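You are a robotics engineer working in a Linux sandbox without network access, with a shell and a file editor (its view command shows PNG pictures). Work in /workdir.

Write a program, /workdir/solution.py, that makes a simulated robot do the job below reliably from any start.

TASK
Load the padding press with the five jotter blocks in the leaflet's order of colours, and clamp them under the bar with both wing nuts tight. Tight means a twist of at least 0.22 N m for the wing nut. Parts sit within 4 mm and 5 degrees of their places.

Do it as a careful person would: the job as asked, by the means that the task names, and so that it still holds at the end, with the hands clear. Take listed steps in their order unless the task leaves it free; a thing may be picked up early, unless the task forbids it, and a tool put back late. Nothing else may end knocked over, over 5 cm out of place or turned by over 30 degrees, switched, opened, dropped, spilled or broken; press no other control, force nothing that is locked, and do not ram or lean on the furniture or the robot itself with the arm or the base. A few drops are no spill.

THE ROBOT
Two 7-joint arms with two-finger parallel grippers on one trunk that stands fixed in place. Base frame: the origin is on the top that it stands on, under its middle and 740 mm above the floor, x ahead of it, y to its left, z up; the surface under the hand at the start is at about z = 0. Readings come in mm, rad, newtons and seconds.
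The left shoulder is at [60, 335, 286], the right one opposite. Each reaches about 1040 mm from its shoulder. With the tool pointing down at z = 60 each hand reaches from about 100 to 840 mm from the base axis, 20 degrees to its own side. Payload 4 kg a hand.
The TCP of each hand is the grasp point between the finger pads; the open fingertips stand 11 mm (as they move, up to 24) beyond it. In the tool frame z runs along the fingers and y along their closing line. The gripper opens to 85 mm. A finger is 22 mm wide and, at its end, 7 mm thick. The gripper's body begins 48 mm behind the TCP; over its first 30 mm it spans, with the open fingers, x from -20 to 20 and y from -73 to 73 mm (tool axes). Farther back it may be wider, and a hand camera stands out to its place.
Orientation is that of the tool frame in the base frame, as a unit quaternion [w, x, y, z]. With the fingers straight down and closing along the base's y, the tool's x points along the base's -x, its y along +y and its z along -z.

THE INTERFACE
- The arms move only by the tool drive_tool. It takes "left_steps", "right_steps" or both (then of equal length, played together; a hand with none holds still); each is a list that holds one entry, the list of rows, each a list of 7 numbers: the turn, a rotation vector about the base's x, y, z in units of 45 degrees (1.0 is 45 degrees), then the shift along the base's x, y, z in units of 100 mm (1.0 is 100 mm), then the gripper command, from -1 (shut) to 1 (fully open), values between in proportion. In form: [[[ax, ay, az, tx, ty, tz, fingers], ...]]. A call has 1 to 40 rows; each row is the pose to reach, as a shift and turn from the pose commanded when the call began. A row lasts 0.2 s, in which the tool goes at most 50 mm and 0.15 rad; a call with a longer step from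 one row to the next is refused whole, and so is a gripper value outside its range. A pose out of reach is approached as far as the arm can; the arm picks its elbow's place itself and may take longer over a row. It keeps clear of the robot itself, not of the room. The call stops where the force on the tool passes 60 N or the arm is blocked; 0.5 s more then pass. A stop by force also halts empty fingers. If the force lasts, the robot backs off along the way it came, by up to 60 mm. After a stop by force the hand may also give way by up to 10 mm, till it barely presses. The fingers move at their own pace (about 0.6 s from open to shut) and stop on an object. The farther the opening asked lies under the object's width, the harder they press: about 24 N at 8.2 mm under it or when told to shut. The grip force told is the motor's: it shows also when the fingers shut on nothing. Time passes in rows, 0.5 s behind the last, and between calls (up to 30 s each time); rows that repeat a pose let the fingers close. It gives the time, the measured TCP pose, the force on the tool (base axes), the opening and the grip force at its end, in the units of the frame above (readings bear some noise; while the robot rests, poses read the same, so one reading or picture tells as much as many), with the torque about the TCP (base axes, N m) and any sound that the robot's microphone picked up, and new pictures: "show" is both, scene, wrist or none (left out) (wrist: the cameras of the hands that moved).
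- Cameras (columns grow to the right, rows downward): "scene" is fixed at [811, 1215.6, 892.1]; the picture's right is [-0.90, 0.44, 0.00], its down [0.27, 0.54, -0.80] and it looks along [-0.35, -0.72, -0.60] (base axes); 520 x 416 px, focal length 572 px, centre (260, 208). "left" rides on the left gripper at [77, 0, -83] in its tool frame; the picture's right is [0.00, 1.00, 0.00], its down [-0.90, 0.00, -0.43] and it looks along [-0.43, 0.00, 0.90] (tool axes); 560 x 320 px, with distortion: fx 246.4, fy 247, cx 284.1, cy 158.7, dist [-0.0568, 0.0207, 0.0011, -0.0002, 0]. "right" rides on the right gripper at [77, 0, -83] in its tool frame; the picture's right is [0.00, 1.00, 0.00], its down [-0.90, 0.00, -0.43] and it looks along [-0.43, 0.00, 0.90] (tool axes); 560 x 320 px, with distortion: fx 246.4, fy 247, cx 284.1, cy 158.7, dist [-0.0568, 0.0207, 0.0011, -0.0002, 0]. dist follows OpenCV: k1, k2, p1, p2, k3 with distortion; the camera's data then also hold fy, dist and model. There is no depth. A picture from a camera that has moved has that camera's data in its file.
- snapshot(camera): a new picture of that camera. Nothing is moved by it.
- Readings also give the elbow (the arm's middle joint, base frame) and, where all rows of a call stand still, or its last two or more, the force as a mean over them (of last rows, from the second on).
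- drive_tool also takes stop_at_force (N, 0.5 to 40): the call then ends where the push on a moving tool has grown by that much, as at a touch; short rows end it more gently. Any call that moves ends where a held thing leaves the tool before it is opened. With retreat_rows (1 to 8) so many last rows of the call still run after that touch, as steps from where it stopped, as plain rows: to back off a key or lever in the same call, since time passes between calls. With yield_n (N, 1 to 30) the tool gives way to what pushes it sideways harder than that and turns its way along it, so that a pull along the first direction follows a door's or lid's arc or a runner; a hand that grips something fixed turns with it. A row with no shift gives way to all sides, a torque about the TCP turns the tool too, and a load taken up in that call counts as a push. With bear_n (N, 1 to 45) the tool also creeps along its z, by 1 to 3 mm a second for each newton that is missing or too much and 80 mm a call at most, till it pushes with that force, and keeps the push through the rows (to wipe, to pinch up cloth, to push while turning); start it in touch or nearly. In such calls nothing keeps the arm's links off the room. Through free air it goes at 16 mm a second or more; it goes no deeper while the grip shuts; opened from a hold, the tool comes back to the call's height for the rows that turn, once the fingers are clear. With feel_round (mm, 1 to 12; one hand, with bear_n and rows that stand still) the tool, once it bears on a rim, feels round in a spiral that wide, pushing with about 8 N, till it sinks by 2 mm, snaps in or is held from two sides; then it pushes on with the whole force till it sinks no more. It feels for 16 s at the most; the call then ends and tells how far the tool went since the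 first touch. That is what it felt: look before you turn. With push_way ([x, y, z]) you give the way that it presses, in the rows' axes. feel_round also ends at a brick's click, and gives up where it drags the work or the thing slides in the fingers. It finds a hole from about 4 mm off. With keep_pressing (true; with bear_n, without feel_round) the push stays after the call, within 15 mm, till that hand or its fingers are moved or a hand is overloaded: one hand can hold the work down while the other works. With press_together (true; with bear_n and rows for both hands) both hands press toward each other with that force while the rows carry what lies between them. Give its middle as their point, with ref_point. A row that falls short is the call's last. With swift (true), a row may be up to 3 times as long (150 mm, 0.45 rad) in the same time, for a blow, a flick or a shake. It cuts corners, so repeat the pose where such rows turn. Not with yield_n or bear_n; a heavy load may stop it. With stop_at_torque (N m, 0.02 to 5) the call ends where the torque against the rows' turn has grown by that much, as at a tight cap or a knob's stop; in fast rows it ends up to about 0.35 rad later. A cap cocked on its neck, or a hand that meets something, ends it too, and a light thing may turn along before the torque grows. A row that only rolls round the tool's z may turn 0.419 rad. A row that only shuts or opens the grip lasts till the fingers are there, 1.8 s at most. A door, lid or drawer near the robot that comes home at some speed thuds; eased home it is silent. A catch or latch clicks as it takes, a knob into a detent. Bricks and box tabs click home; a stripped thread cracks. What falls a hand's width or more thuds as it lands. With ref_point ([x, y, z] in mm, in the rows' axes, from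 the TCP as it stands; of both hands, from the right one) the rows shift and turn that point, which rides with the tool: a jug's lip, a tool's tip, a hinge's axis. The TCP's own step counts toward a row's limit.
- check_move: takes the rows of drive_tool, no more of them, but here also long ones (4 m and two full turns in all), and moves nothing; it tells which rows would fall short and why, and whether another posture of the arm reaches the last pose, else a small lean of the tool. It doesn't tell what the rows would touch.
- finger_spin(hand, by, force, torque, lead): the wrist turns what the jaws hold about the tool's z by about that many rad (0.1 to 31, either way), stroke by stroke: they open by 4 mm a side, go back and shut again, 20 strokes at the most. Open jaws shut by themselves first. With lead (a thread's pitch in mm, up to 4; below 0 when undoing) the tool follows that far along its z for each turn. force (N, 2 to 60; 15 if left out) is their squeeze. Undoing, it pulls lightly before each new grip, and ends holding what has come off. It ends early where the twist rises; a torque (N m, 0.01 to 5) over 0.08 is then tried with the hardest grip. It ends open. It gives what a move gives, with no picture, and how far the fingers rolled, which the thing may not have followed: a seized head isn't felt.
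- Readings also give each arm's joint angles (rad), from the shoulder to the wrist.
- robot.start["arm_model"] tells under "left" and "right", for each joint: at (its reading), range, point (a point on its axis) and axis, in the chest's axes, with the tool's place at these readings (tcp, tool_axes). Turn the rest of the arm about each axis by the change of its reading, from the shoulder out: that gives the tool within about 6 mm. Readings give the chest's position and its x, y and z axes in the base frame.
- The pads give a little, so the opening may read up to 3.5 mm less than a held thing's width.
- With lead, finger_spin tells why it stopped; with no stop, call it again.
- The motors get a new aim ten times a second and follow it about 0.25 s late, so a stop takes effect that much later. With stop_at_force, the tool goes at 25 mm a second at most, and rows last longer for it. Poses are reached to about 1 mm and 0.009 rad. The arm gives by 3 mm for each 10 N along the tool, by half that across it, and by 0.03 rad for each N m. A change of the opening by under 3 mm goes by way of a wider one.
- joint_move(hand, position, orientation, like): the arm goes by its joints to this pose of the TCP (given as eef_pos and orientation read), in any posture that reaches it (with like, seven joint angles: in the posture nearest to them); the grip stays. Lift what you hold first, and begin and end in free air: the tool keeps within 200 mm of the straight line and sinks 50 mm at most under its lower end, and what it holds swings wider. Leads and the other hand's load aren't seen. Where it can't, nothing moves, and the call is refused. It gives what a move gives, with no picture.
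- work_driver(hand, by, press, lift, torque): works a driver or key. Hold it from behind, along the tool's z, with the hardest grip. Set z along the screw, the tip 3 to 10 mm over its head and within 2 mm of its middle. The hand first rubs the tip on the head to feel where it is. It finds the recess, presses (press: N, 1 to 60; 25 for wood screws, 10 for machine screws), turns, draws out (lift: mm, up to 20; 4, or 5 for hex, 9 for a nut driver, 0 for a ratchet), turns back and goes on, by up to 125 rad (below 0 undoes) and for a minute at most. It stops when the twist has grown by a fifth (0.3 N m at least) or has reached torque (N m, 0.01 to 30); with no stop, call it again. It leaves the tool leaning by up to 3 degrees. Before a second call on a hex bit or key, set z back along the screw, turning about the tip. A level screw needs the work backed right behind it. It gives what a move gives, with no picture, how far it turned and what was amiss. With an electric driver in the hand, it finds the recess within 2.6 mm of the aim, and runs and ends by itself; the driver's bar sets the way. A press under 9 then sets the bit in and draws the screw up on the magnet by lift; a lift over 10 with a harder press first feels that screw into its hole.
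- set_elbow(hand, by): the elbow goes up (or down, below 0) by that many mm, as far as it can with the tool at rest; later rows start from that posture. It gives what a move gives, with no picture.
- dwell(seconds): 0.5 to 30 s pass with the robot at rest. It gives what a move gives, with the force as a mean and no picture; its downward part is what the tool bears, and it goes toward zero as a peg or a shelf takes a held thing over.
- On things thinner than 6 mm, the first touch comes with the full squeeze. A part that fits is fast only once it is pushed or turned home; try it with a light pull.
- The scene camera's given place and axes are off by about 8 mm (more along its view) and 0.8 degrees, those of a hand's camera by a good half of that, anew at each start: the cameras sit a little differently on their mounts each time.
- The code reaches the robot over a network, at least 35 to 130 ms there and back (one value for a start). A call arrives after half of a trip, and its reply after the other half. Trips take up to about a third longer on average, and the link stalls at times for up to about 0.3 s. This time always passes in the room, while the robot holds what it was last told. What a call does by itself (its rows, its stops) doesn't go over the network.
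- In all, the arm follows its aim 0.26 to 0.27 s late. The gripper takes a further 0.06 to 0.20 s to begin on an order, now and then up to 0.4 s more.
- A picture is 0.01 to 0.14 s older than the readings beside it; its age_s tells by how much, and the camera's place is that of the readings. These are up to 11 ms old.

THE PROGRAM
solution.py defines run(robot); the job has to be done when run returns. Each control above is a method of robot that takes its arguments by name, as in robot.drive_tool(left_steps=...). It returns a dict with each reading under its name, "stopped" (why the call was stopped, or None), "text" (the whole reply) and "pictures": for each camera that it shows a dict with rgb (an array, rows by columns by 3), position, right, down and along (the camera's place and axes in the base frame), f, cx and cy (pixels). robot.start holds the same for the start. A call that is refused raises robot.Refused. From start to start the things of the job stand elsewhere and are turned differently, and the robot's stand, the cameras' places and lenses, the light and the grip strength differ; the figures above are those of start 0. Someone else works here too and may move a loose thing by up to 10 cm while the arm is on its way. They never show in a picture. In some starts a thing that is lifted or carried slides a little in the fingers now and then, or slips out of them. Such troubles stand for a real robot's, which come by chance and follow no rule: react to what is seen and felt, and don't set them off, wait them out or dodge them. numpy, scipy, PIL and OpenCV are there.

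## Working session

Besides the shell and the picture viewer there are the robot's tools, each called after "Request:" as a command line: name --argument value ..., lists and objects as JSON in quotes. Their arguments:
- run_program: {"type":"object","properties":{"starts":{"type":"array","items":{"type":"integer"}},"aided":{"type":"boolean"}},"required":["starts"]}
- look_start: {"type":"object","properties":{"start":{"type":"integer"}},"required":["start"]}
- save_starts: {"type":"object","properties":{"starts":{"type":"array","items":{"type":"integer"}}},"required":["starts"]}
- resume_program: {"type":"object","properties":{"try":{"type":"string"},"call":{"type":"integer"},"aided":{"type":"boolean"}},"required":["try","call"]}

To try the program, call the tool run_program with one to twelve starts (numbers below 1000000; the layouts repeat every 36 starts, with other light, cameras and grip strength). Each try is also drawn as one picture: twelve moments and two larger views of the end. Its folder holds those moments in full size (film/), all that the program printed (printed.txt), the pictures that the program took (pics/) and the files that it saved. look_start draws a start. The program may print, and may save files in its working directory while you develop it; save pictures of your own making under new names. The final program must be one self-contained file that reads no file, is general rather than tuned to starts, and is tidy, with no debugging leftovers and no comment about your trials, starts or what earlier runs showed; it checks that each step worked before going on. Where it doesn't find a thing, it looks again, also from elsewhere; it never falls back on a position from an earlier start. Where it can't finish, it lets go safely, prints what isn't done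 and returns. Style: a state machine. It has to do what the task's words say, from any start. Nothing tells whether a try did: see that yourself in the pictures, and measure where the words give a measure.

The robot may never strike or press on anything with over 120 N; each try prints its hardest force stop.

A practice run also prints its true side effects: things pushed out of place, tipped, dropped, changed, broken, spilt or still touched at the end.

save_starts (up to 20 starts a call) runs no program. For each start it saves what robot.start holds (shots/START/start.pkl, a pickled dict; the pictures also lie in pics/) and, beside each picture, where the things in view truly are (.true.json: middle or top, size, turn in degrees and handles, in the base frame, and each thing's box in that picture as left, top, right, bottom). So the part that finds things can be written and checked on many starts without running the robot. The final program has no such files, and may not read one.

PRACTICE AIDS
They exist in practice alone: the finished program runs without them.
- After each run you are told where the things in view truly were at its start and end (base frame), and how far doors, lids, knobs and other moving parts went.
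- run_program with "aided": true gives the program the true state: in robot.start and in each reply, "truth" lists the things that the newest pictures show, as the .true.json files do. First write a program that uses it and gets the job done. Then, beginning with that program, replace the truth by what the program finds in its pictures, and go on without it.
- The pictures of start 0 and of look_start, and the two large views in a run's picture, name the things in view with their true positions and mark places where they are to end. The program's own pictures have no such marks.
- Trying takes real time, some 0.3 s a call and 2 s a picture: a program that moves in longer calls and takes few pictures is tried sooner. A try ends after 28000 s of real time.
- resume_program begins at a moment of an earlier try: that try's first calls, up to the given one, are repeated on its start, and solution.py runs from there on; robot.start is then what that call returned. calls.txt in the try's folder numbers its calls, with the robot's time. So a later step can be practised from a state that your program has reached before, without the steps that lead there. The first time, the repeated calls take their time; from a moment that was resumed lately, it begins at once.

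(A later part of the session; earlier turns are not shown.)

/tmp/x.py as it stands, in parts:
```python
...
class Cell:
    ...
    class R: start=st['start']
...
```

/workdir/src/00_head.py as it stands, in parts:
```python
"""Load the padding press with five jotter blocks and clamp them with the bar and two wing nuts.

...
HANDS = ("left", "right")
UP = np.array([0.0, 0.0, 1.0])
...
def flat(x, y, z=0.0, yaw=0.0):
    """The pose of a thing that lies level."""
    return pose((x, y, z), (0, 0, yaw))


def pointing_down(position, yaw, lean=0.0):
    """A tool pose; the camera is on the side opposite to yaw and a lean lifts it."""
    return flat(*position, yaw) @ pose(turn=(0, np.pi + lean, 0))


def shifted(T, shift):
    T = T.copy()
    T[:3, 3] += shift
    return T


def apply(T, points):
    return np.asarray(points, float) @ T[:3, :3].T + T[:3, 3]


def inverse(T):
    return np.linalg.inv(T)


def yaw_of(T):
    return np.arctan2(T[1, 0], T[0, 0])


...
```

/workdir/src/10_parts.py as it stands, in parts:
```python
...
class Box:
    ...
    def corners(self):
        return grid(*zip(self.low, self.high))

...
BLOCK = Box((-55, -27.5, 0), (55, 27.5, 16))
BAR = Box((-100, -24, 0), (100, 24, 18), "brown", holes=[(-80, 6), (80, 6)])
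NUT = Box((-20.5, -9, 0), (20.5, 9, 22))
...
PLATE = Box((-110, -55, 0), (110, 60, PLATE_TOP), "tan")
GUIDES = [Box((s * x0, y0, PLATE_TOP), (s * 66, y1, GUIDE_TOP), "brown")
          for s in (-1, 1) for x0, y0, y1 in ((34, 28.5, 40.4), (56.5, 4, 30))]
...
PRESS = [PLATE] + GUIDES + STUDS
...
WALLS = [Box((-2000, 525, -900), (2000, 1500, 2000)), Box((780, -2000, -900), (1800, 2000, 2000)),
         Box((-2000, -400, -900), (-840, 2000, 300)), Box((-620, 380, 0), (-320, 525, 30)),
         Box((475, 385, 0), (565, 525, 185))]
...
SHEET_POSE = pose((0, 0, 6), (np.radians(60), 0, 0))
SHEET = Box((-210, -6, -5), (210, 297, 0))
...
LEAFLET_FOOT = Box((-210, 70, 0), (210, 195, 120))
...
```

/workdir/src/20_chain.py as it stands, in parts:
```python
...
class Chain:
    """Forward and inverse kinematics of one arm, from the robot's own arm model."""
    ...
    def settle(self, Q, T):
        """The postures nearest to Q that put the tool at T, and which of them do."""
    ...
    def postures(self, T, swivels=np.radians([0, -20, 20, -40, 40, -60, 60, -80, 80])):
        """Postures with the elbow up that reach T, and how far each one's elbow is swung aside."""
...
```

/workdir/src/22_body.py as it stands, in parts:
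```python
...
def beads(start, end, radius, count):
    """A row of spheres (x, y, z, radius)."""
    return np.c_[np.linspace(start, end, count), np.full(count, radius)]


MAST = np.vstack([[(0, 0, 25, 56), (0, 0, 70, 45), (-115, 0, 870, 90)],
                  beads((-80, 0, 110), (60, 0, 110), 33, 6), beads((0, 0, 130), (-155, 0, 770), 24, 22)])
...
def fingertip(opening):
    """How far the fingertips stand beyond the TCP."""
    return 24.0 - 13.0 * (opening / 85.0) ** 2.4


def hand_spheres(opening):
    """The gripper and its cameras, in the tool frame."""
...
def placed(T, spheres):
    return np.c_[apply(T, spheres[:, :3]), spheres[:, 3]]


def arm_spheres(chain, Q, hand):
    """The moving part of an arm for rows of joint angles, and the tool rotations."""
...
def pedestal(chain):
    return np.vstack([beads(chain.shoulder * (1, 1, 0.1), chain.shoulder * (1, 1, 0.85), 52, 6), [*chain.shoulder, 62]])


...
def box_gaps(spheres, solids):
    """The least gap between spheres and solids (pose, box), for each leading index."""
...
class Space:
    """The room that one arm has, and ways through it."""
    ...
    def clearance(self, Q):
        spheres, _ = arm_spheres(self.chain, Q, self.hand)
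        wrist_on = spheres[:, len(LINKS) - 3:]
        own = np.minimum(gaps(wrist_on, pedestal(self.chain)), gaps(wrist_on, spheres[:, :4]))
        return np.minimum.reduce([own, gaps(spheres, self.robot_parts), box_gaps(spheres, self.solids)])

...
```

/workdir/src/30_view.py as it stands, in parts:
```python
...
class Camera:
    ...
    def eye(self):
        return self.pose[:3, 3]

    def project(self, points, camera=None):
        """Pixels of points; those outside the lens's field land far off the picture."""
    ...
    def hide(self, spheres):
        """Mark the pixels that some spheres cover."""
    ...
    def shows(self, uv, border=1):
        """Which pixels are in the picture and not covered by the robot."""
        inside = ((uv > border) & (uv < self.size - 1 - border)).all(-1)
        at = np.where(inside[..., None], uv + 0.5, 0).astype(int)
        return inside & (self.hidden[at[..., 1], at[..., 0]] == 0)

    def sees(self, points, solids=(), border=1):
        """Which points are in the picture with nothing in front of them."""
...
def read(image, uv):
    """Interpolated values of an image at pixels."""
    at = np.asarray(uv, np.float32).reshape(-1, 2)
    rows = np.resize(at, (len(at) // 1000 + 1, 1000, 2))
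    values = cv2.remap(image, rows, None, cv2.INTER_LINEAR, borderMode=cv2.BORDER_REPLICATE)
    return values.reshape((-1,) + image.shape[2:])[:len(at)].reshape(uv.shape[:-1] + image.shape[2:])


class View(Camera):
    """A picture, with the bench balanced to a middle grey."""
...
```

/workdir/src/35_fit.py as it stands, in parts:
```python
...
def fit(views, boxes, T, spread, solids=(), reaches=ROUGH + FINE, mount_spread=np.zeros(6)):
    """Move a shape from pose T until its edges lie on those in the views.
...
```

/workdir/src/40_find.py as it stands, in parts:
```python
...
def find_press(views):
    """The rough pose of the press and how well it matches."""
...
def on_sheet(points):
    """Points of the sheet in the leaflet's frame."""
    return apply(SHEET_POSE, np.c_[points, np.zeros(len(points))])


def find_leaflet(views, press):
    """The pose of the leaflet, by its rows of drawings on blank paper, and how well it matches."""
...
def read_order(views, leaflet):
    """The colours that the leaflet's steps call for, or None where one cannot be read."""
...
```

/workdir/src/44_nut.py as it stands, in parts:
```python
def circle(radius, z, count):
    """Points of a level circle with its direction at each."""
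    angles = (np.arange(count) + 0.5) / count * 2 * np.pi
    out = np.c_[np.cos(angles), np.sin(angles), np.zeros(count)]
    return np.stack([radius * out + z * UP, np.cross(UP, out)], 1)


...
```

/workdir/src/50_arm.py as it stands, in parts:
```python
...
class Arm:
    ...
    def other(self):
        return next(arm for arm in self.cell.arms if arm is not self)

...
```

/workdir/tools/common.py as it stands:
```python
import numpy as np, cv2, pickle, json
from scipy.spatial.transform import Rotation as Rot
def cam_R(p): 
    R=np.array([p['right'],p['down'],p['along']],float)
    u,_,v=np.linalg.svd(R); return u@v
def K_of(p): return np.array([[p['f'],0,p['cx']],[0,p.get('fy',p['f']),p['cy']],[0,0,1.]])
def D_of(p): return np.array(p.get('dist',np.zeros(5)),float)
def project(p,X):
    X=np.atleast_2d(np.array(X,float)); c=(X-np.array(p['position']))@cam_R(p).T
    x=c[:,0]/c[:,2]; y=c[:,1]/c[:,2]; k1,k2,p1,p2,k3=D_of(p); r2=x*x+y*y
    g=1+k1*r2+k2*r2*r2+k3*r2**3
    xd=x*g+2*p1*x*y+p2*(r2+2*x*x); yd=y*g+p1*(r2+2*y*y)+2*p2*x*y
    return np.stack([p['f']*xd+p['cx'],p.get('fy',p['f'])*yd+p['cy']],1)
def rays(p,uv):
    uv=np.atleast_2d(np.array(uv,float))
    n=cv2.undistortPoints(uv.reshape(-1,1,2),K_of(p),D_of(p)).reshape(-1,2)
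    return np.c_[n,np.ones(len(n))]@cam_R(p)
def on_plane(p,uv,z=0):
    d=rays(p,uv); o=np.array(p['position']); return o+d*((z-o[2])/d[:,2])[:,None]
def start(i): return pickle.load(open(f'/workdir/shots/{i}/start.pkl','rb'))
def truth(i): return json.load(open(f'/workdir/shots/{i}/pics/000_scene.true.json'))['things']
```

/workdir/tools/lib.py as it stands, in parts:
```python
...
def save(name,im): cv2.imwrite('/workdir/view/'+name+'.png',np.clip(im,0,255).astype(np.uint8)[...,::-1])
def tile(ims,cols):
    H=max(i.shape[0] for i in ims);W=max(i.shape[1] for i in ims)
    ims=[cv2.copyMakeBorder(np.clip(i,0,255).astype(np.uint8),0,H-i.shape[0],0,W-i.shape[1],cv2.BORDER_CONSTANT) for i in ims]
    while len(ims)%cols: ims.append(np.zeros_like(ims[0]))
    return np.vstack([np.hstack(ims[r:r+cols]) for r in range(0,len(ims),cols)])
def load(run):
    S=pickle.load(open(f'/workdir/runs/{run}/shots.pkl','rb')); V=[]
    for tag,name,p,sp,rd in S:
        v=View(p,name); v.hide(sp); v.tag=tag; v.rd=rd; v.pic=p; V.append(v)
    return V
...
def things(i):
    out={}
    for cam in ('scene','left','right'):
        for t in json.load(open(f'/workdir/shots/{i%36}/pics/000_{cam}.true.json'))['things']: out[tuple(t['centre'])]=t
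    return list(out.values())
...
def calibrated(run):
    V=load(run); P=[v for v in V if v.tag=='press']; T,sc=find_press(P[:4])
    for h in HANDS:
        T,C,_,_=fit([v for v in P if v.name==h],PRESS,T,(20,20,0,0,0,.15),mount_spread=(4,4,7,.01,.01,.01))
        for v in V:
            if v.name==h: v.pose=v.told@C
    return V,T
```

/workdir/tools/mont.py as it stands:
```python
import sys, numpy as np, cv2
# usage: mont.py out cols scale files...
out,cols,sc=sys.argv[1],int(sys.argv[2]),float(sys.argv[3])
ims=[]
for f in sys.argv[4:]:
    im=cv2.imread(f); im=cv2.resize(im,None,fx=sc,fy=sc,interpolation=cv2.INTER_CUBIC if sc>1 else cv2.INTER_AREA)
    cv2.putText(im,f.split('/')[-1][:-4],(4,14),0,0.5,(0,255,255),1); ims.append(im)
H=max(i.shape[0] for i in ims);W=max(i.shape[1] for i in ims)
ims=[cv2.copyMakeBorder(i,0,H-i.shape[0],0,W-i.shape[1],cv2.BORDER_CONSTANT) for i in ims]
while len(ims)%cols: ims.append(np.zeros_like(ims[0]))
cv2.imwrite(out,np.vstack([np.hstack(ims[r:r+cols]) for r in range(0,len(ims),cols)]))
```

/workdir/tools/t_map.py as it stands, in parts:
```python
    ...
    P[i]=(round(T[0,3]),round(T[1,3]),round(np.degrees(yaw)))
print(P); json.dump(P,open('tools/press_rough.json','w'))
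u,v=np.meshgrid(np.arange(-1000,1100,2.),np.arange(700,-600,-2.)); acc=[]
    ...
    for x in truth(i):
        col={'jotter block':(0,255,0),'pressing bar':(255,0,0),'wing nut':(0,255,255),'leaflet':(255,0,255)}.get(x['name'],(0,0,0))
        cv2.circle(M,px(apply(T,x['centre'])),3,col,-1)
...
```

```bash
cd /workdir; cat > tools/t_lay.py <<'E'
exec(open('/workdir/tools/lib.py').read())
PR=json.load(open('tools/press_rough.json')); ims=[]
from collections import Counter
for i in range(36):
    th=things(i); im=np.full((300,330,3),235,np.uint8)
    def px(p): p=np.atleast_2d(p); return np.c_[165-p[:,1]/4.5,200-p[:,0]/4.5].round().astype(np.int32)
    x,y,w=PR[str(i)]; T=flat(x,y,0,np.radians(w))
    def rect(T,lo,hi,col,f=True):
        P=px(apply(T,[(lo[0],lo[1],0),(hi[0],lo[1],0),(hi[0],hi[1],0),(lo[0],hi[1],0)]))
        cv2.fillPoly(im,[P],col) if f else cv2.polylines(im,[P],True,col)
    rect(T,(-650,-320),(650,525),(0,0,0),False); rect(T,PLATE.low,PLATE.high,(210,170,100))
    for g in GUIDES: rect(T,g.low,g.high,(80,40,0))
    for t in th:
        F=flat(*t['centre'][:2],0,np.radians(t['yaw'])); s=np.array(t['size'])/2
        col={'jotter block':(0,160,0),'pressing bar':(140,70,20),'wing nut':(255,0,0),'leaflet':(200,0,200)}.get(t['name'],(90,90,90))
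        rect(F,-s,s,col,t['name']!='leaflet')
    for p,r in (((60,333),50),((60,-333),50),((0,0),50)): cv2.circle(im,tuple(px(p)[0]),int(r/4.5),(0,0,255),-1)
    c=Counter(t['name'] for t in th)
    cv2.putText(im,'%d b%d r%d n%d'%(i,c['jotter block'],c['pressing bar'],c['wing nut']),(2,14),0,.5,(0,0,0),1); ims.append(im)
save('a',tile(ims[:18],6)); save('b',tile(ims[18:],6))
E
python3 tools/t_lay.py
```

```text
(no output)
```

View /workdir/view/a.png

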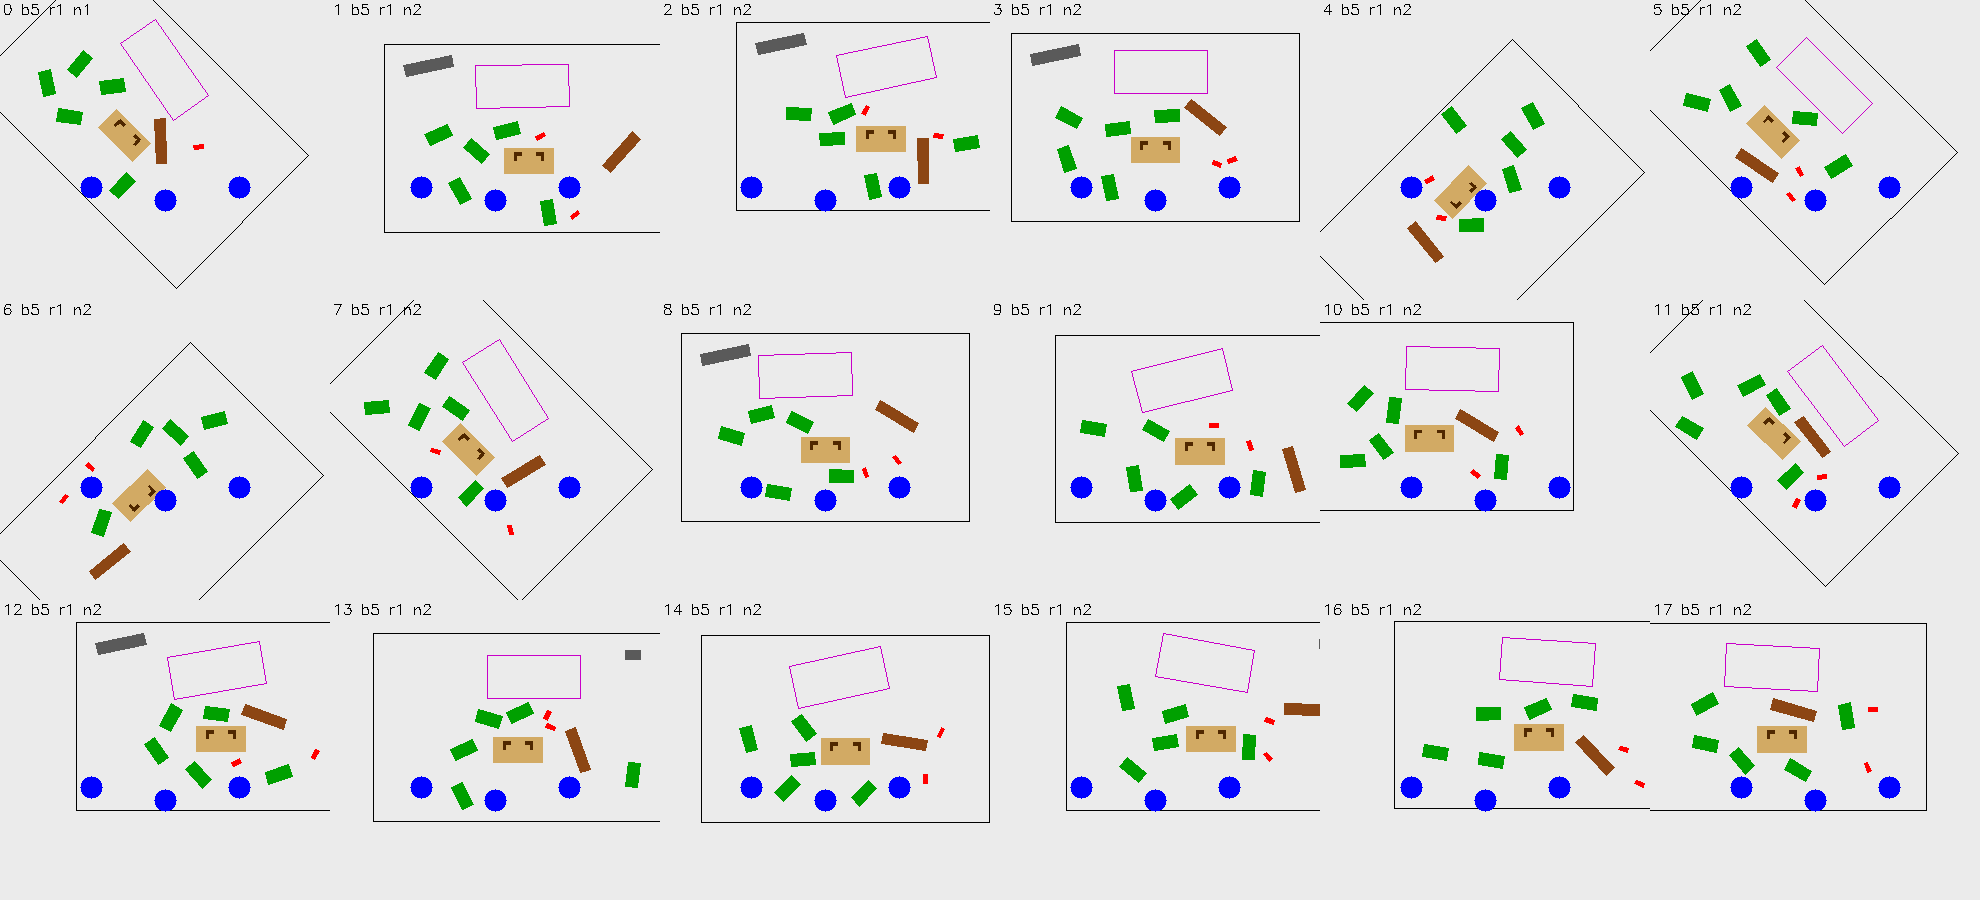

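View /workdir/view/b.png

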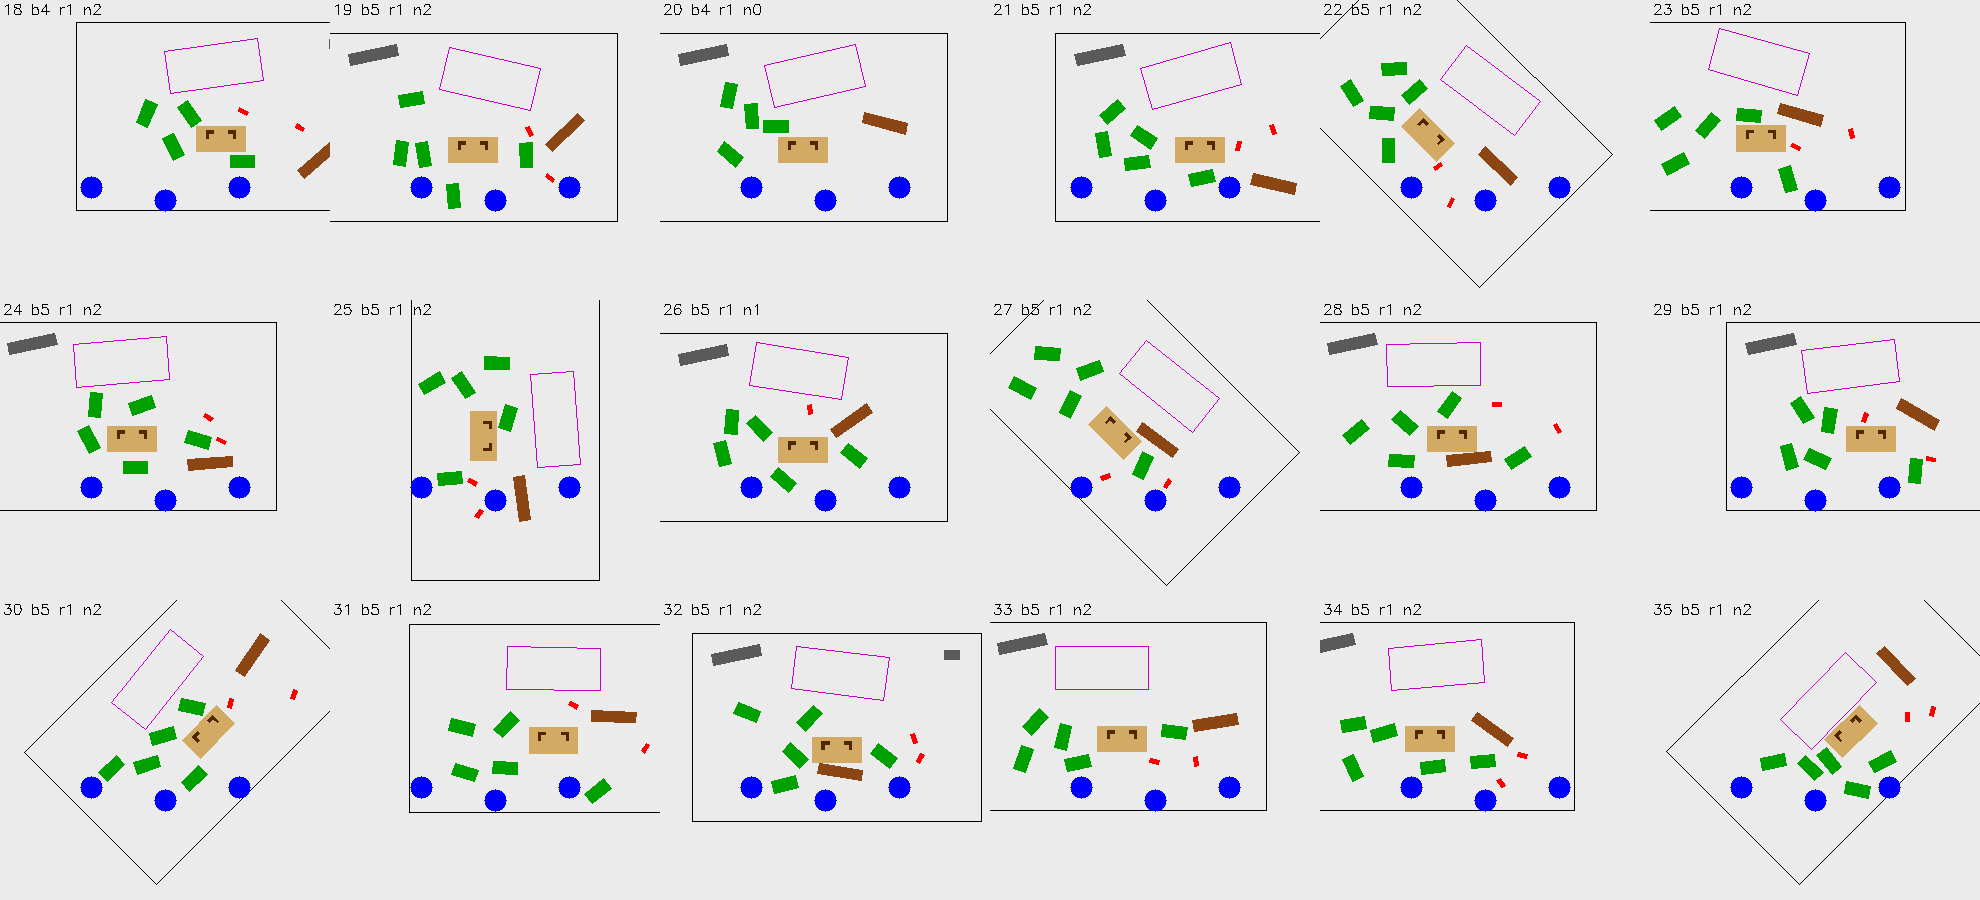

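```bash
cd /workdir; cat > tools/t.py <<'E'
exec(open('/workdir/tools/lib.py').read())
PR=json.load(open('tools/press_rough.json'))
for r in ('4','25','35','11','0','3'):
    V,T=calibrated('008_start'+r); print(r,T[:2,3],np.degrees(yaw_of(T)),PR[r]); PR[r]=[T[0,3],T[1,3],np.degrees(yaw_of(T))]
print({k:v for k,v in V[5].rd.items() if k.startswith('left')}); print({k:v for k,v in V[5].pic.items() if k!='rgb'})
for i in range(36):
    s=start(i); vs=[View(p,c) for c,p in s['pictures'].items()]
    chains={h:Chain(s['arm_model'][h],np.array(s['chest position'])) for h in HANDS}
    sp=np.vstack([MAST]+[np.vstack([pedestal(chains[h]),arm_spheres(chains[h],np.array(s[h+'_joint angles']),hand_spheres(85))[0][0]]) for h in HANDS])
    for v in vs: v.hide(sp)
    T,sc=find_press(vs); out=[]
    for v in vs:
        T2,_,sh,n=fit([v],PRESS,T,(20,20,0,0,0,.15)) if v.sees(apply(T,PLATE.corners())).any() else (T,0,0,0)
        out.append('%s(%d %d %.1f %.2f %d)'%(v.name[0],*T2[:2,3],np.degrees(yaw_of(T2)),sh,n))
    print(i,'%.2f'%sc,*out)
json.dump(PR,open('tools/press_rough.json','w'))
E
python3 tools/t.py
```

```text
4 [ 52.22 122.78] 135.29368105871936 [39, 114, 135]
25 [300.13  73.69] 179.63022991799284 [291, 57, -180]
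35 [ 302.33 -195.14] -45.09064564245833 [309, -162, -45]
11 [299.63 195.24] -134.50268946215596 [300, 189, -135]
0 [302.66 194.96] -135.29135207942622 [291, 186, -135]
3 [225.99  -1.13] -90.33480376403975 [225, 0, -90]
{'left_eef_pos': [290.1, 522.8, 435.6], 'left_orientation': [0.001, 0.814, -0.581, 0.002], 'left_ft_force': [0.5, 0.4, 1.2], 'left_moment': [0.01, 0.0, 0.02], 'left_grip_width': 85.2, 'left_grip_force': 0.1, 'left_joint angles': [-0.6, -0.03, 0.101, 1.478, 0.0, 1.695, 1.941], 'left_elbow': [45.7, 326.3, 706.4]}
{'position': array([159.6,  -0.4, 265.9]), 'right': array([-0.01,  1.  , -0.  ]), 'down': array([0.9 , 0.01, 0.43]), 'along': array([ 0.43,  0.  , -0.9 ]), 'f': 246.4, 'cx': 284.1, 'cy': 158.7, 'fy': 247.0, 'dist': array([-0.06,  0.02,  0.  , -0.  ,  0.  ]), 'model': 'radial', 'age_s': 0.03}
0 1.38 s(287 182 -135.3 0.66 252) r(299 190 -135.6 0.49 170) l(299 188 -134.8 0.58 167)
1 1.14 s(178 -123 -89.3 0.75 284) r(175 -152 -89.9 0.92 206) l(177 -138 -90.0 0.00 0)
2 1.45 s(280 -256 -91.0 0.77 317) r(277 -248 -90.3 0.76 215) l(274 -248 -91.1 0.88 42)
3 1.20 s(205 6 -90.7 0.88 42) r(225 0 -89.7 0.79 142) l(230 0 -89.5 1.00 22)
4 1.37 s(37 118 134.2 0.84 291) r(39 114 127.8 0.00 0) l(39 114 127.8 0.00 0)
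5 1.34 s(313 190 -135.2 0.70 252) r(300 193 -134.9 0.79 297) l(300 197 -135.6 0.65 176)
6 1.41 s(18 112 136.0 0.77 238) r(24 114 130.7 0.00 0) l(24 114 130.7 0.00 0)
7 1.40 s(223 122 -135.0 0.80 338) r(230 113 -134.5 0.87 165) l(234 128 -134.9 0.68 178)
8 1.02 s(232 31 -91.2 0.69 216) r(228 1 -89.9 0.79 177) l(228 6 -92.9 0.00 0)
9 1.29 s(227 -211 -89.7 0.71 262) r(219 -200 -90.1 0.87 178) l(222 -213 -90.7 0.00 0)
10 1.28 s(283 231 -90.6 0.58 202) r(275 249 -90.1 0.81 237) l(280 258 -89.8 0.69 208)
11 1.17 s(307 227 -134.9 0.69 269) r(300 187 -135.0 0.61 226) l(307 189 -135.0 0.78 215)
12 1.39 s(275 -235 -89.9 0.73 221) r(277 -251 -90.2 0.70 212) l(276 -246 -94.3 0.00 0)
13 1.29 s(236 -114 -90.3 0.70 241) r(225 -105 -87.1 0.00 0) l(226 -101 -90.0 0.74 213)
14 1.25 s(216 -81 -89.0 0.68 222) r(219 -90 -87.1 0.00 0) l(226 -105 -90.5 0.75 184)
15 1.16 s(274 -236 -87.4 0.76 13) r(270 -251 -89.8 0.80 152) l(279 -248 -89.3 0.86 67)
16 1.28 s(288 -234 -90.1 0.73 133) r(283 -243 -90.3 0.81 234) l(279 -252 -90.1 0.97 69)
17 1.30 s(282 160 -90.0 0.78 319) r(276 148 -89.3 0.72 214) l(267 150 -90.3 0.78 189)
18 1.13 s(301 -247 -89.7 0.79 333) r(276 -246 -90.1 0.97 63) l(273 -254 -89.9 0.90 63)
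19 1.19 s(251 92 -90.0 0.66 262) r(219 103 -89.6 0.74 153) l(249 99 -90.0 0.00 0)
20 0.74 s(264 84 77.3 0.80 87) r(252 104 76.5 0.41 50) l(250 74 74.6 0.15 6)
21 0.98 s(255 -194 107.8 0.53 88) r(220 -194 90.7 0.86 66) l(239 -192 110.7 0.00 0)
22 1.24 s(266 261 -135.1 0.85 320) r(294 258 -134.6 0.73 251) l(300 266 -136.0 0.67 187)
23 1.28 s(285 247 -90.5 0.80 334) r(275 243 -89.7 0.79 236) l(266 241 -89.4 0.84 142)
24 0.54 s(383 272 -171.2 0.33 94) r(372 285 178.9 0.17 44) l(374 289 175.2 0.28 49)
25 1.18 s(275 36 179.6 0.78 301) r(295 70 -179.6 0.79 129) l(306 78 -179.5 0.81 241)
26 1.42 s(230 103 -90.5 0.78 327) r(231 102 -90.3 0.83 186) l(223 97 -90.9 0.98 42)
27 1.40 s(303 180 -135.1 0.84 213) r(300 191 -135.3 0.85 301) l(299 199 -134.7 0.69 80)
28 1.33 s(263 144 -90.8 0.77 279) r(275 150 -90.2 0.76 225) l(272 145 -89.8 0.90 56)
29 1.44 s(273 -249 -89.7 0.86 320) r(270 -249 -90.2 0.76 197) l(270 -249 -87.1 0.00 0)
30 1.32 s(322 -198 -45.0 0.76 292) r(298 -195 -45.3 0.71 187) l(301 -192 -44.5 0.78 291)
31 1.28 s(255 -263 -89.9 0.77 304) r(273 -253 -89.8 0.76 187) l(274 -258 -90.1 0.83 58)
32 1.32 s(229 -52 -90.4 0.87 213) r(228 -48 -92.9 0.00 0) l(233 -48 -90.3 0.94 59)
33 1.34 s(286 143 -90.2 0.67 141) r(272 151 -89.7 0.79 239) l(272 145 -90.1 0.74 145)
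34 1.40 s(271 251 -89.9 0.73 300) r(273 249 -89.9 0.72 214) l(274 250 -89.7 0.97 65)
35 1.26 s(321 -162 -44.4 0.65 267) r(316 -176 -44.6 0.44 37) l(321 -171 -46.0 0.29 7)
```

```bash
cd /workdir; python3 - <<'E'
import pickle
S=pickle.load(open('runs/008_start4/shots.pkl','rb'))
print([(k,list(v)) for k,v in S[5][2].items() if k in('position','right','down','along')]); print([s[:2] for s in S])
E
python3 tools/mont.py view/a.png 2 1.3 shots/4/pics/000_scene.png shots/6/pics/000_scene.png shots/25/pics/000_scene.png shots/35/pics/000_scene.png; cat runs/008_start4/printed.txt | cut -c1-150 | head -50
```

```text
[('position', [np.float64(88.1), np.float64(154.8), np.float64(266.1)]), ('right', [np.float64(0.6339), np.float64(-0.7734), np.float64(0.0022)]), ('down', [np.float64(-0.6976), np.float64(-0.5706), np.float64(0.4333)]), ('along', [np.float64(-0.3339), np.float64(-0.2762), np.float64(-0.9013)])]
[('start', 'scene'), ('start', 'right'), ('start', 'left'), ('leaflet', 'right'), ('press', 'right'), ('press', 'right'), ('press', 'right'), ('press', 'right'), ('survey', 'right'), ('survey', 'right'), ('survey', 'right'), ('press', 'left'), ('press', 'left'), ('press', 'left'), ('press', 'left'), ('survey', 'left'), ('survey', 'left'), ('survey', 'left')]
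press 1.3819497184115805
[ 36. 114.] 129.27042204869176
left jm 7.5s dq [-0.32 -0.29  0.79  0.13 -0.28 -0.06 -2.21] off 0.09 
left jm 7.3s dq [-0.38 -0.26  0.67  0.14 -0.24 -0.05 -2.26] off 0.06 
park True
right jm 11.8s dq [ 0.91 -0.    0.26  0.08 -0.52  0.09 -3.68] off 0.04 
leaflet 1.0027115077829662 [-95.92 -71.38] None
right jm 4.2s dq [-0.19  0.07 -0.82 -0.12  0.65 -0.04 -0.07] off 0.01 
right jm 4.6s dq [ 0.58  0.28  0.83  0.15 -0.08 -0.34 -1.33] off 0.02 
right jm 5.9s dq [-0.1  -0.1   0.    0.32 -0.1  -0.39  1.7 ] off 0.02 
right jm 5.4s dq [-0.01 -0.02 -0.05 -0.13  0.02  0.16  1.52] off 0.07 
right jm 5.3s dq [-0.18  0.04  0.01 -0.03 -0.2   0.08  1.49] off 0.07 
right jm 3.8s dq [-0.82 -0.31  0.06  0.31  0.    0.11  0.43] off 0.01 
cover 0.2952586206896552
right jm 3.7s dq [ 0.82 -0.24  0.64 -0.03  0.23  0.06 -0.19] off 0.01 
right jm 2.9s dq [ 0.12  0.5  -0.74 -0.51  0.19  0.03 -0.74] off 0.00 
right jm 2.8s dq [ 0.11  0.5  -0.72 -0.51  0.17  0.02 -0.73] off 0.03 
cover 0.5495689655172413
right jm 5.6s dq [-0.23 -0.72  0.91  0.73 -0.44 -0.02 -1.3 ] off 0.10 
right jm 2.1s dq [-0.13  0.01 -0.08  0.26  0.18 -0.48 -0.22] off 0.01 
cover 0.6185344827586207
right jm 8.7s dq [-1.25 -0.21  0.04 -0.34 -0.17  0.75  2.64] off 0.05 
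park True
left jm 3.6s dq [ 0.84 -0.01 -0.18  0.23 -0.   -0.23  0.5 ] off 0.16 
left jm 3.7s dq [ 1.04 -0.02  0.02  0.24 -0.01 -0.23  0.51] off 0.13 
left jm 3.2s dq [ 1.03 -0.01  0.01  0.24  0.   -0.23  0.5 ] off 0.10 
left jm 6.5s dq [-0.04 -0.08 -0.02  0.06 -0.01  0.01 -1.88] off 0.12 
left jm 2.8s dq [ 0.74 -0.19  0.53 -0.18  0.15  0.35 -0.48] off 0.15 
left jm 15.3s dq [-0.5   0.2  -0.42  0.18 -0.14 -0.34  5.05] off 0.01 
left jm 3.0s dq [-0.43 -0.03 -0.01  0.04 -0.24 -0.03 -0.67] off 0.01 
left jm 4.9s dq [ 0.64 -0.06 -1.08 -0.2  -0.23  0.06 -0.42] off 0.02 
cover 0.7327586206896551
left jm 3.7s dq [ 0.08 -0.14  0.31 -0.14  0.21  0.4   0.31] off 0.01 
left jm 3.3s dq [-1.02  0.03  0.32 -0.02  0.1   0.01 -0.34] off 0.00 
left jm 3.3s dq [-0.99  0.03  0.34 -0.02  0.1   0.01 -0.36] off 0.01 
left jm 3.3s dq [-0.99  0.02  0.34 -0.02  0.1   0.01 -0.35] off 0.03 
left jm 3.5s dq [-1.08  0.04  0.28 -0.02  0.08  0.01 -0.32] off 0.05 
left jm 3.6s dq [ 0.91  0.26 -0.35 -0.19 -0.   -0.14 -0.17] off 0.19 
left jm 3.8s dq [ 1.23  0.25 -0.01 -0.18 -0.01 -0.14 -0.14] off 0.02 
left jm 3.5s dq [ 1.05  0.26 -0.2  -0.18  0.01 -0.15 -0.16] off 0.04 
cover 0.7844827586206896
left jm 5.5s dq [-1.14 -0.28  0.3   0.28  0.02  0.06  0.51] off 0.04 
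left jm 3.6s dq [-1.17 -0.28  0.25  0.27  0.04  0.06  0.49] off 0.04 
left jm 3.6s dq [-1.14 -0.3   0.26  0.28  0.06  0.06  0.45] off 0.07 
left jm 3.9s dq [ 1.21  0.02 -0.21  0.03 -0.14 -0.03  0.1 ] off 0.03 
left jm 3.8s dq [ 1.22  0.01 -0.19  0.03 -0.14 -0.02  0.11] off 0.01 
left jm 3.9s dq [ 1.23 -0.   -0.2   0.03 -0.12 -0.02  0.09] off 0.03 
left jm 3.8s dq [ 1.22 -0.01 -0.2   0.03 -0.13 -0.02  0.1 ] off 0.07 
cover 0.8232758620689655
real 149.82017540931702 robot 183.5
```

View /workdir/view/a.png

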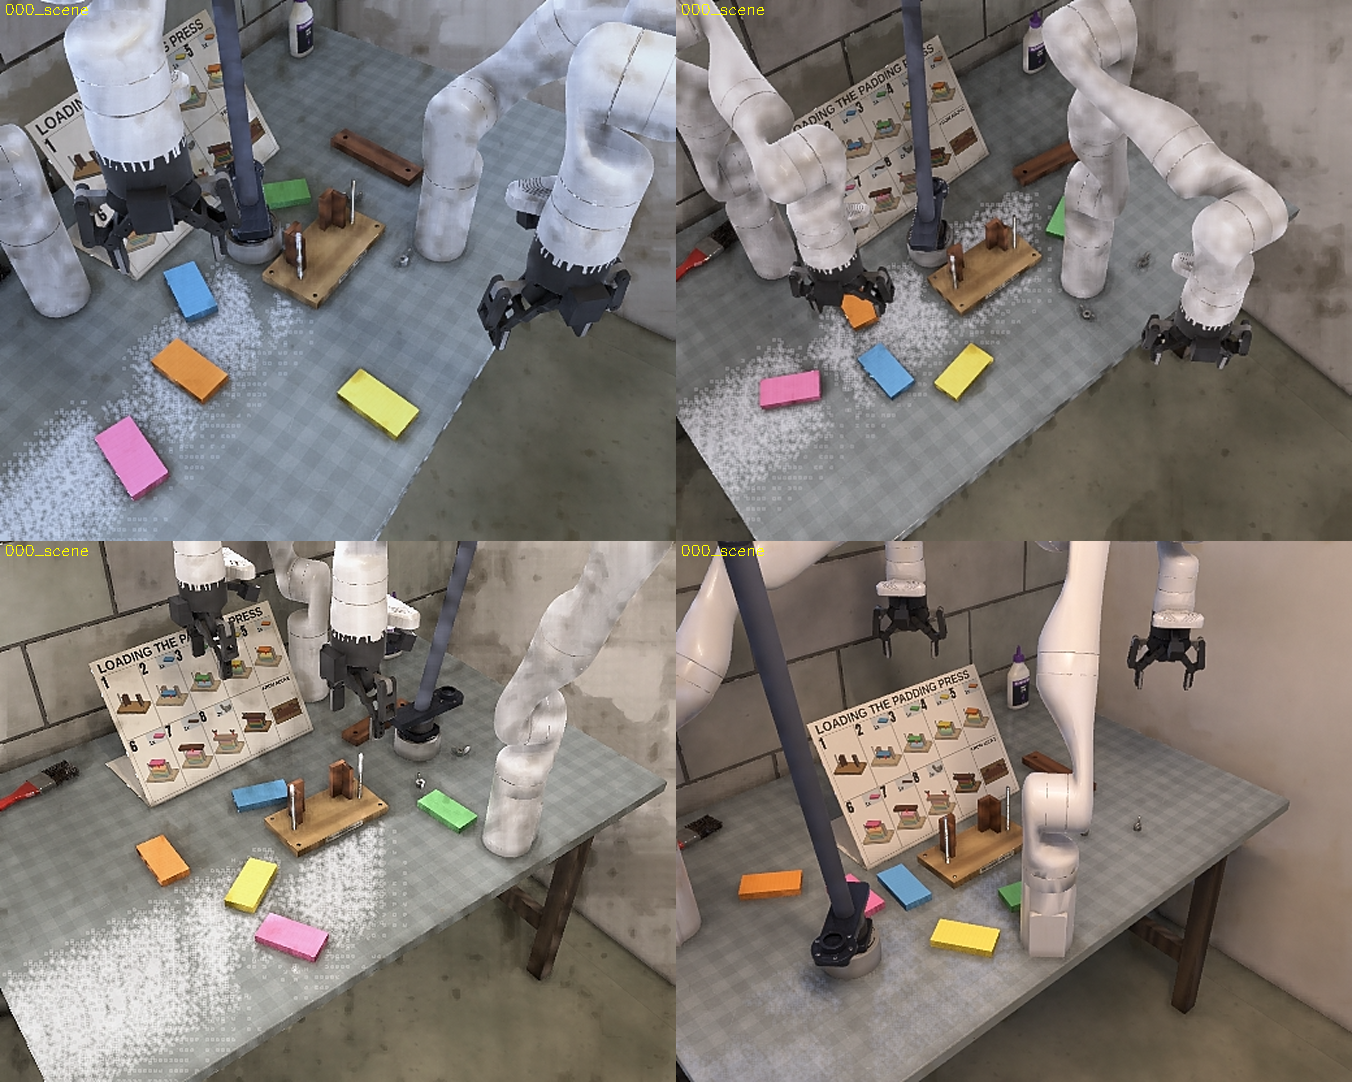

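```bash
cd /workdir; python3 - <<'E'
import json
PR=json.load(open('tools/press_rough.json'))
PR.update({'6':[52,123,135],'7':[230,118,-135],'5':[301,195,-135],'27':[301,195,-135],'30':[301,-195,-45],'22':[297,262,-135],'9':[225,-200,-90],'14':[225,-100,-90],'16':[275,-250,-90],'32':[225,-50,-90],'26':[225,100,-90]})
print({k:PR[k] for k in map(str,range(26,36))})
json.dump(PR,open('tools/press_rough.json','w'))
E
cat > tools/t_feas.py <<'E'
exec(open('/workdir/tools/lib.py').read())
PR=json.load(open('tools/press_rough.json'))
HALF=flat(0,0,0,np.pi)
def grasp(width,lean,off): return pointing_down((-off,0,2+fingertip(width)*np.cos(lean)+11*abs(np.sin(lean))),0,lean)
def reach(ch,other,T,opening,room,small,lift=100,load=np.zeros((0,4))):
    Q,sw=ch.postures(T)
    if not len(Q): return -99,-99
    hand=hand_spheres(opening)
    col=np.vstack([MAST,pedestal(other),beads(other.shoulder,other.shoulder+420*UP,62,7)])
    A=Space(ch,hand,col,room); c=np.full(len(Q),99.); f=99
    for k in (0,.33,.66,1):
        Q,ok=ch.settle(Q,shifted(T,k*lift*UP)); c=np.minimum(c,np.where(ok,A.clearance(Q),-99))
        f=min(f,box_gaps(placed(shifted(T,k*lift*UP),hand),small))
    return c.max(),f
for i in map(int,sys.argv[1:]):
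    s=start(i); chains=[Chain(s['arm_model'][h],np.array(s['chest position'])) for h in HANDS]
    x,y,w=PR[str(i)]; P=flat(x,y,0,np.radians(w)); th=things(i)
    F=lambda t: flat(*t['centre'][:2],0,np.radians(t['yaw']))
    room=[(P,b) for b in WALLS]
    lf=[F(t)@flat(0,-92) for t in th if t['name']=='leaflet'] or [flat(-96,-71,0,np.radians(135))]
    room+=[(lf[0]@SHEET_POSE,SHEET),(lf[0],LEAFLET_FOOT)]
    parts=[(F(t),b) for n,b in (('jotter block',BLOCK),('pressing bar',BAR),('wing nut',NUT)) for t in th if t['name']==n]
    out=[]
    for k,(T,b) in enumerate(parts):
        small=[(P,x) for x in PRESS]+parts[k+1:]; w=2*b.half[1]
        G=pointing_down((0,0,25.7),0) if b is NUT else grasp(w,*((.26,8) if k<2 else (0,0)))
        best=[]
        for ch,ot in (chains,chains[::-1]):
            pk=max([reach(ch,ot,T@f@G,w+12,room,small) for f in (np.eye(4),HALF)],key=lambda r:min(r[0]-8,r[1]*3))
            S=P@flat(0,0,18+16*min(k,5))
            pl=max([reach(ch,ot,S@f@G,w+9,room,small,160-16*k)[0] for f in (np.eye(4),HALF)]) if b is not NUT else 99
            best.append((min(pk[0]-8,pk[1]*3,pl-8),pk,pl))
        m=max(b_[0] for b_ in best)
        out.append(('LR'[int(best[1][0]>best[0][0])] if m>0 else '[%d %s L(%d %d %d) R(%d %d %d)]'%(k,'BRN'[[BLOCK,BAR,NUT].index(b)],*best[0][1],best[0][2],*best[1][1],best[1][2])))
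    st=[]
    for sx in (-80,80):
        st.append('/'.join('%d'%sum(reach(ch,ot,P@pointing_down((sx,0,142),y),52,room,[(P,PLATE)],40)[0]>10 for y in np.radians(range(0,360,30))) for ch,ot in (chains,chains[::-1])))
    print(i,*out,'studs',*st,flush=True)
E
time (python3 tools/t_feas.py $(seq 0 17) > /tmp/f1 & python3 tools/t_feas.py $(seq 18 35) > /tmp/f2; wait); cat /tmp/f1 /tmp/f2
```

```text
{'26': [225, 100, -90], '27': [301, 195, -135], '28': [275, 150, -90], '29': [275, -250, -90], '30': [301, -195, -45], '31': [267, -261, -90], '32': [225, -50, -90], '33': [275, 150, -90], '34': [275, 250, -90], '35': [302.3279639914474, -195.14272197901266, -45.09064564245833]}
0 L R L L L L L studs 12/12 12/12
1 L L L L R R L [7 N L(6 99 99) R(-99 -99 99)] studs 12/12 10/0
2 L R L [3 B L(-2 99 99) R(-99 -99 96)] L [5 R L(-99 -99 99) R(-99 -99 99)] L R studs 12/12 12/12
3 L L [2 B L(-99 -99 67) R(4 99 67)] L [4 B L(-99 -99 74) R(-99 -99 74)] R [6 N L(4 27 99) R(-99 -99 99)] L studs 12/12 12/12
4 L [1 B L(-24 54 29) R(-24 54 33)] R R R L [6 N L(-99 -99 99) R(-28 30 99)] R studs 12/12 0/10
5 L R R L L [5 R L(-99 -99 99) R(-1 44 99)] R R studs 12/12 12/12
6 R R R [3 B L(65 99 -99) R(-99 -99 41)] R L [6 N L(-99 -99 99) R(-99 -99 99)] [7 N L(-99 -99 99) R(-23 99 99)] studs 12/12 0/10
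7 L [1 B L(5 69 99) R(6 57 99)] L L L L R L studs 12/12 12/12
8 R [1 B L(-1 14 63) R(-1 14 63)] [2 B L(-99 -99 66) R(5 99 66)] R L R L L studs 12/12 12/12
9 R [1 B L(-99 -99 85) R(-99 -99 85)] L L L R L [7 N L(-99 -99 99) R(-99 -99 99)] studs 12/12 10/0
10 L L [2 B L(-99 -99 90) R(-99 -99 99)] L L L [6 N L(4 88 99) R(4 88 99)] L studs 12/12 12/12
11 L R L L L R [6 N L(-17 99 99) R(-17 99 99)] [7 N L(-2 99 99) R(-2 99 99)] studs 12/12 12/12
12 L R L R L R [6 N L(-1 18 99) R(-99 -99 99)] R studs 12/12 12/12
13 L R R R R [5 R L(-99 99 99) R(-99 -99 99)] L L studs 12/12 12/12
14 R L R R R L R [7 N L(-99 -99 99) R(-99 -99 99)] studs 12/12 12/12
15 L R L L R R [6 N L(-99 -99 99) R(-99 -99 99)] R studs 12/12 12/12
16 R R L L R [5 R L(-99 -99 99) R(-99 -99 99)] R R studs 12/12 12/12
17 [0 B L(-99 -99 99) R(-33 32 99)] L L L L R L L studs 12/12 12/12
18 L [1 B L(-7 1 99) R(-99 -99 99)] L L R R R studs 12/12 12/12
19 R R L R [4 B L(-99 -99 99) R(-99 -99 99)] L [6 N L(-19 99 99) R(-99 -99 99)] R studs 12/12 12/12
20 L L L L L studs 12/12 12/12
21 L [1 B L(0 20 86) R(-99 -99 86)] L L [4 B L(-99 -99 93) R(99 99 -99)] [5 R L(-99 -99 94) R(-99 -99 94)] R [7 N L(-99 28 99) R(-99 -99 99)] studs 12/12 10/0
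22 L L [2 B L(-99 -99 99) R(-99 -99 99)] L L L R R studs 12/0 12/12
23 [0 B L(98 -2 99) R(99 -3 99)] R L L L L L L studs 12/12 12/12
24 R L R L R L L L studs 12/12 12/12
25 L [1 B L(-99 -99 99) R(-6 65 73)] L L L L R [7 N L(-11 99 99) R(-11 99 99)] studs 12/12 12/12
26 R L R L [4 B L(-99 -99 99) R(-99 -99 99)] L R studs 12/12 12/12
27 L L L L L L [6 N L(-15 99 99) R(-15 99 99)] [7 N L(-99 -99 99) R(2 75 99)] studs 12/12 12/12
28 L L L L R [5 R L(53 -5 99) R(53 -5 99)] L R studs 12/12 12/12
29 L [1 B L(-99 -99 99) R(-99 -99 99)] R R R R L [7 N L(-99 -99 99) R(-99 -99 99)] studs 12/12 12/12
30 L L L R R R R R studs 12/12 12/12
31 L [1 B L(-99 -99 95) R(-99 -99 95)] [2 B L(2 94 91) R(2 94 -99)] L R R R R studs 12/12 12/12
32 L L R L R [5 R L(9 0 90) R(9 0 90)] [6 N L(-99 -99 99) R(-99 -99 99)] [7 N L(-99 -99 99) R(-99 -99 99)] studs 12/12 12/12
33 L L [2 B L(-99 -99 99) R(-10 60 99)] L L L L L studs 12/12 12/12
34 L L R L L L [6 N L(-14 99 99) R(-14 99 99)] L studs 12/12 12/12
35 L [1 B L(3 56 76) R(-99 -99 76)] L R L R R R studs 12/12 12/12
real	1m21.231s
user	2m40.553s
sys	0m0.232s
```

```bash
cd /workdir; cat >> tools/lib.py <<'E'
PR=json.load(open('/workdir/tools/press_rough.json'))
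def press_of(i): x,y,w=PR[str(i%36)]; return flat(x,y,0,np.radians(w))
def start_views(i):
    s=start(i); vs=[View(p,c) for c,p in s['pictures'].items()]
    chains={h:Chain(s['arm_model'][h],np.array(s['chest position'])) for h in HANDS}
    sp=np.vstack([MAST]+[np.vstack([pedestal(chains[h]),arm_spheres(chains[h],np.array(s[h+'_joint angles']),hand_spheres(85))[0][0]]) for h in HANDS])
    for v in vs: v.hide(sp)
    return vs
def true_leaflet(i):
    l=[flat(*t['centre'][:2],0,np.radians(t['yaw']))@flat(0,-92) for t in things(i) if t['name']=='leaflet']
    return l[0] if l else None
def rectified(v,L,s=1.2):
    u,w=np.meshgrid(np.arange(-250,250,1/s),np.arange(320,-20,-1/s)); uv=v.project(apply(L,on_sheet(np.c_[u.ravel(),w.ravel()])))
    im=read(v.rgb,uv); im[~v.shows(uv)]*=.4; return im.reshape(u.shape+(3,))
E
cat > tools/t.py <<'E'
exec(open('/workdir/tools/lib.py').read())
ims=[]
for r in (0,3,4,11,25,35):
    V=load('008_start%d'%r); lv=[v for v in V if v.tag=='leaflet']
    L,sc=find_leaflet(V[:3]+lv,press_of(r)); Lt=true_leaflet(r)
    print(r,sc,None if Lt is None else (inverse(Lt)@L)[:2,3],read_order(V[:3]+lv,L))
    ims+=[rectified(v,L,.8) for v in [V[0]]+lv]
save('a',tile(ims,4))
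E
python3 tools/t.py
```

```text
0 1.1485950779002019 [ 1.9  -3.12] None
3 1.1640152987131165 [ 2.09 -9.68] None
4 1.0088663565106162 None None
11 0.8958935407826194 [5.05 2.17] ['blue', 'green', 'yellow', 'orange', 'pink']
25 0.5778583447945495 [86.38  7.4 ] None
35 0.8311283270079867 [0.41 5.53] ['blue', 'green', 'yellow', 'orange', 'pink']
```

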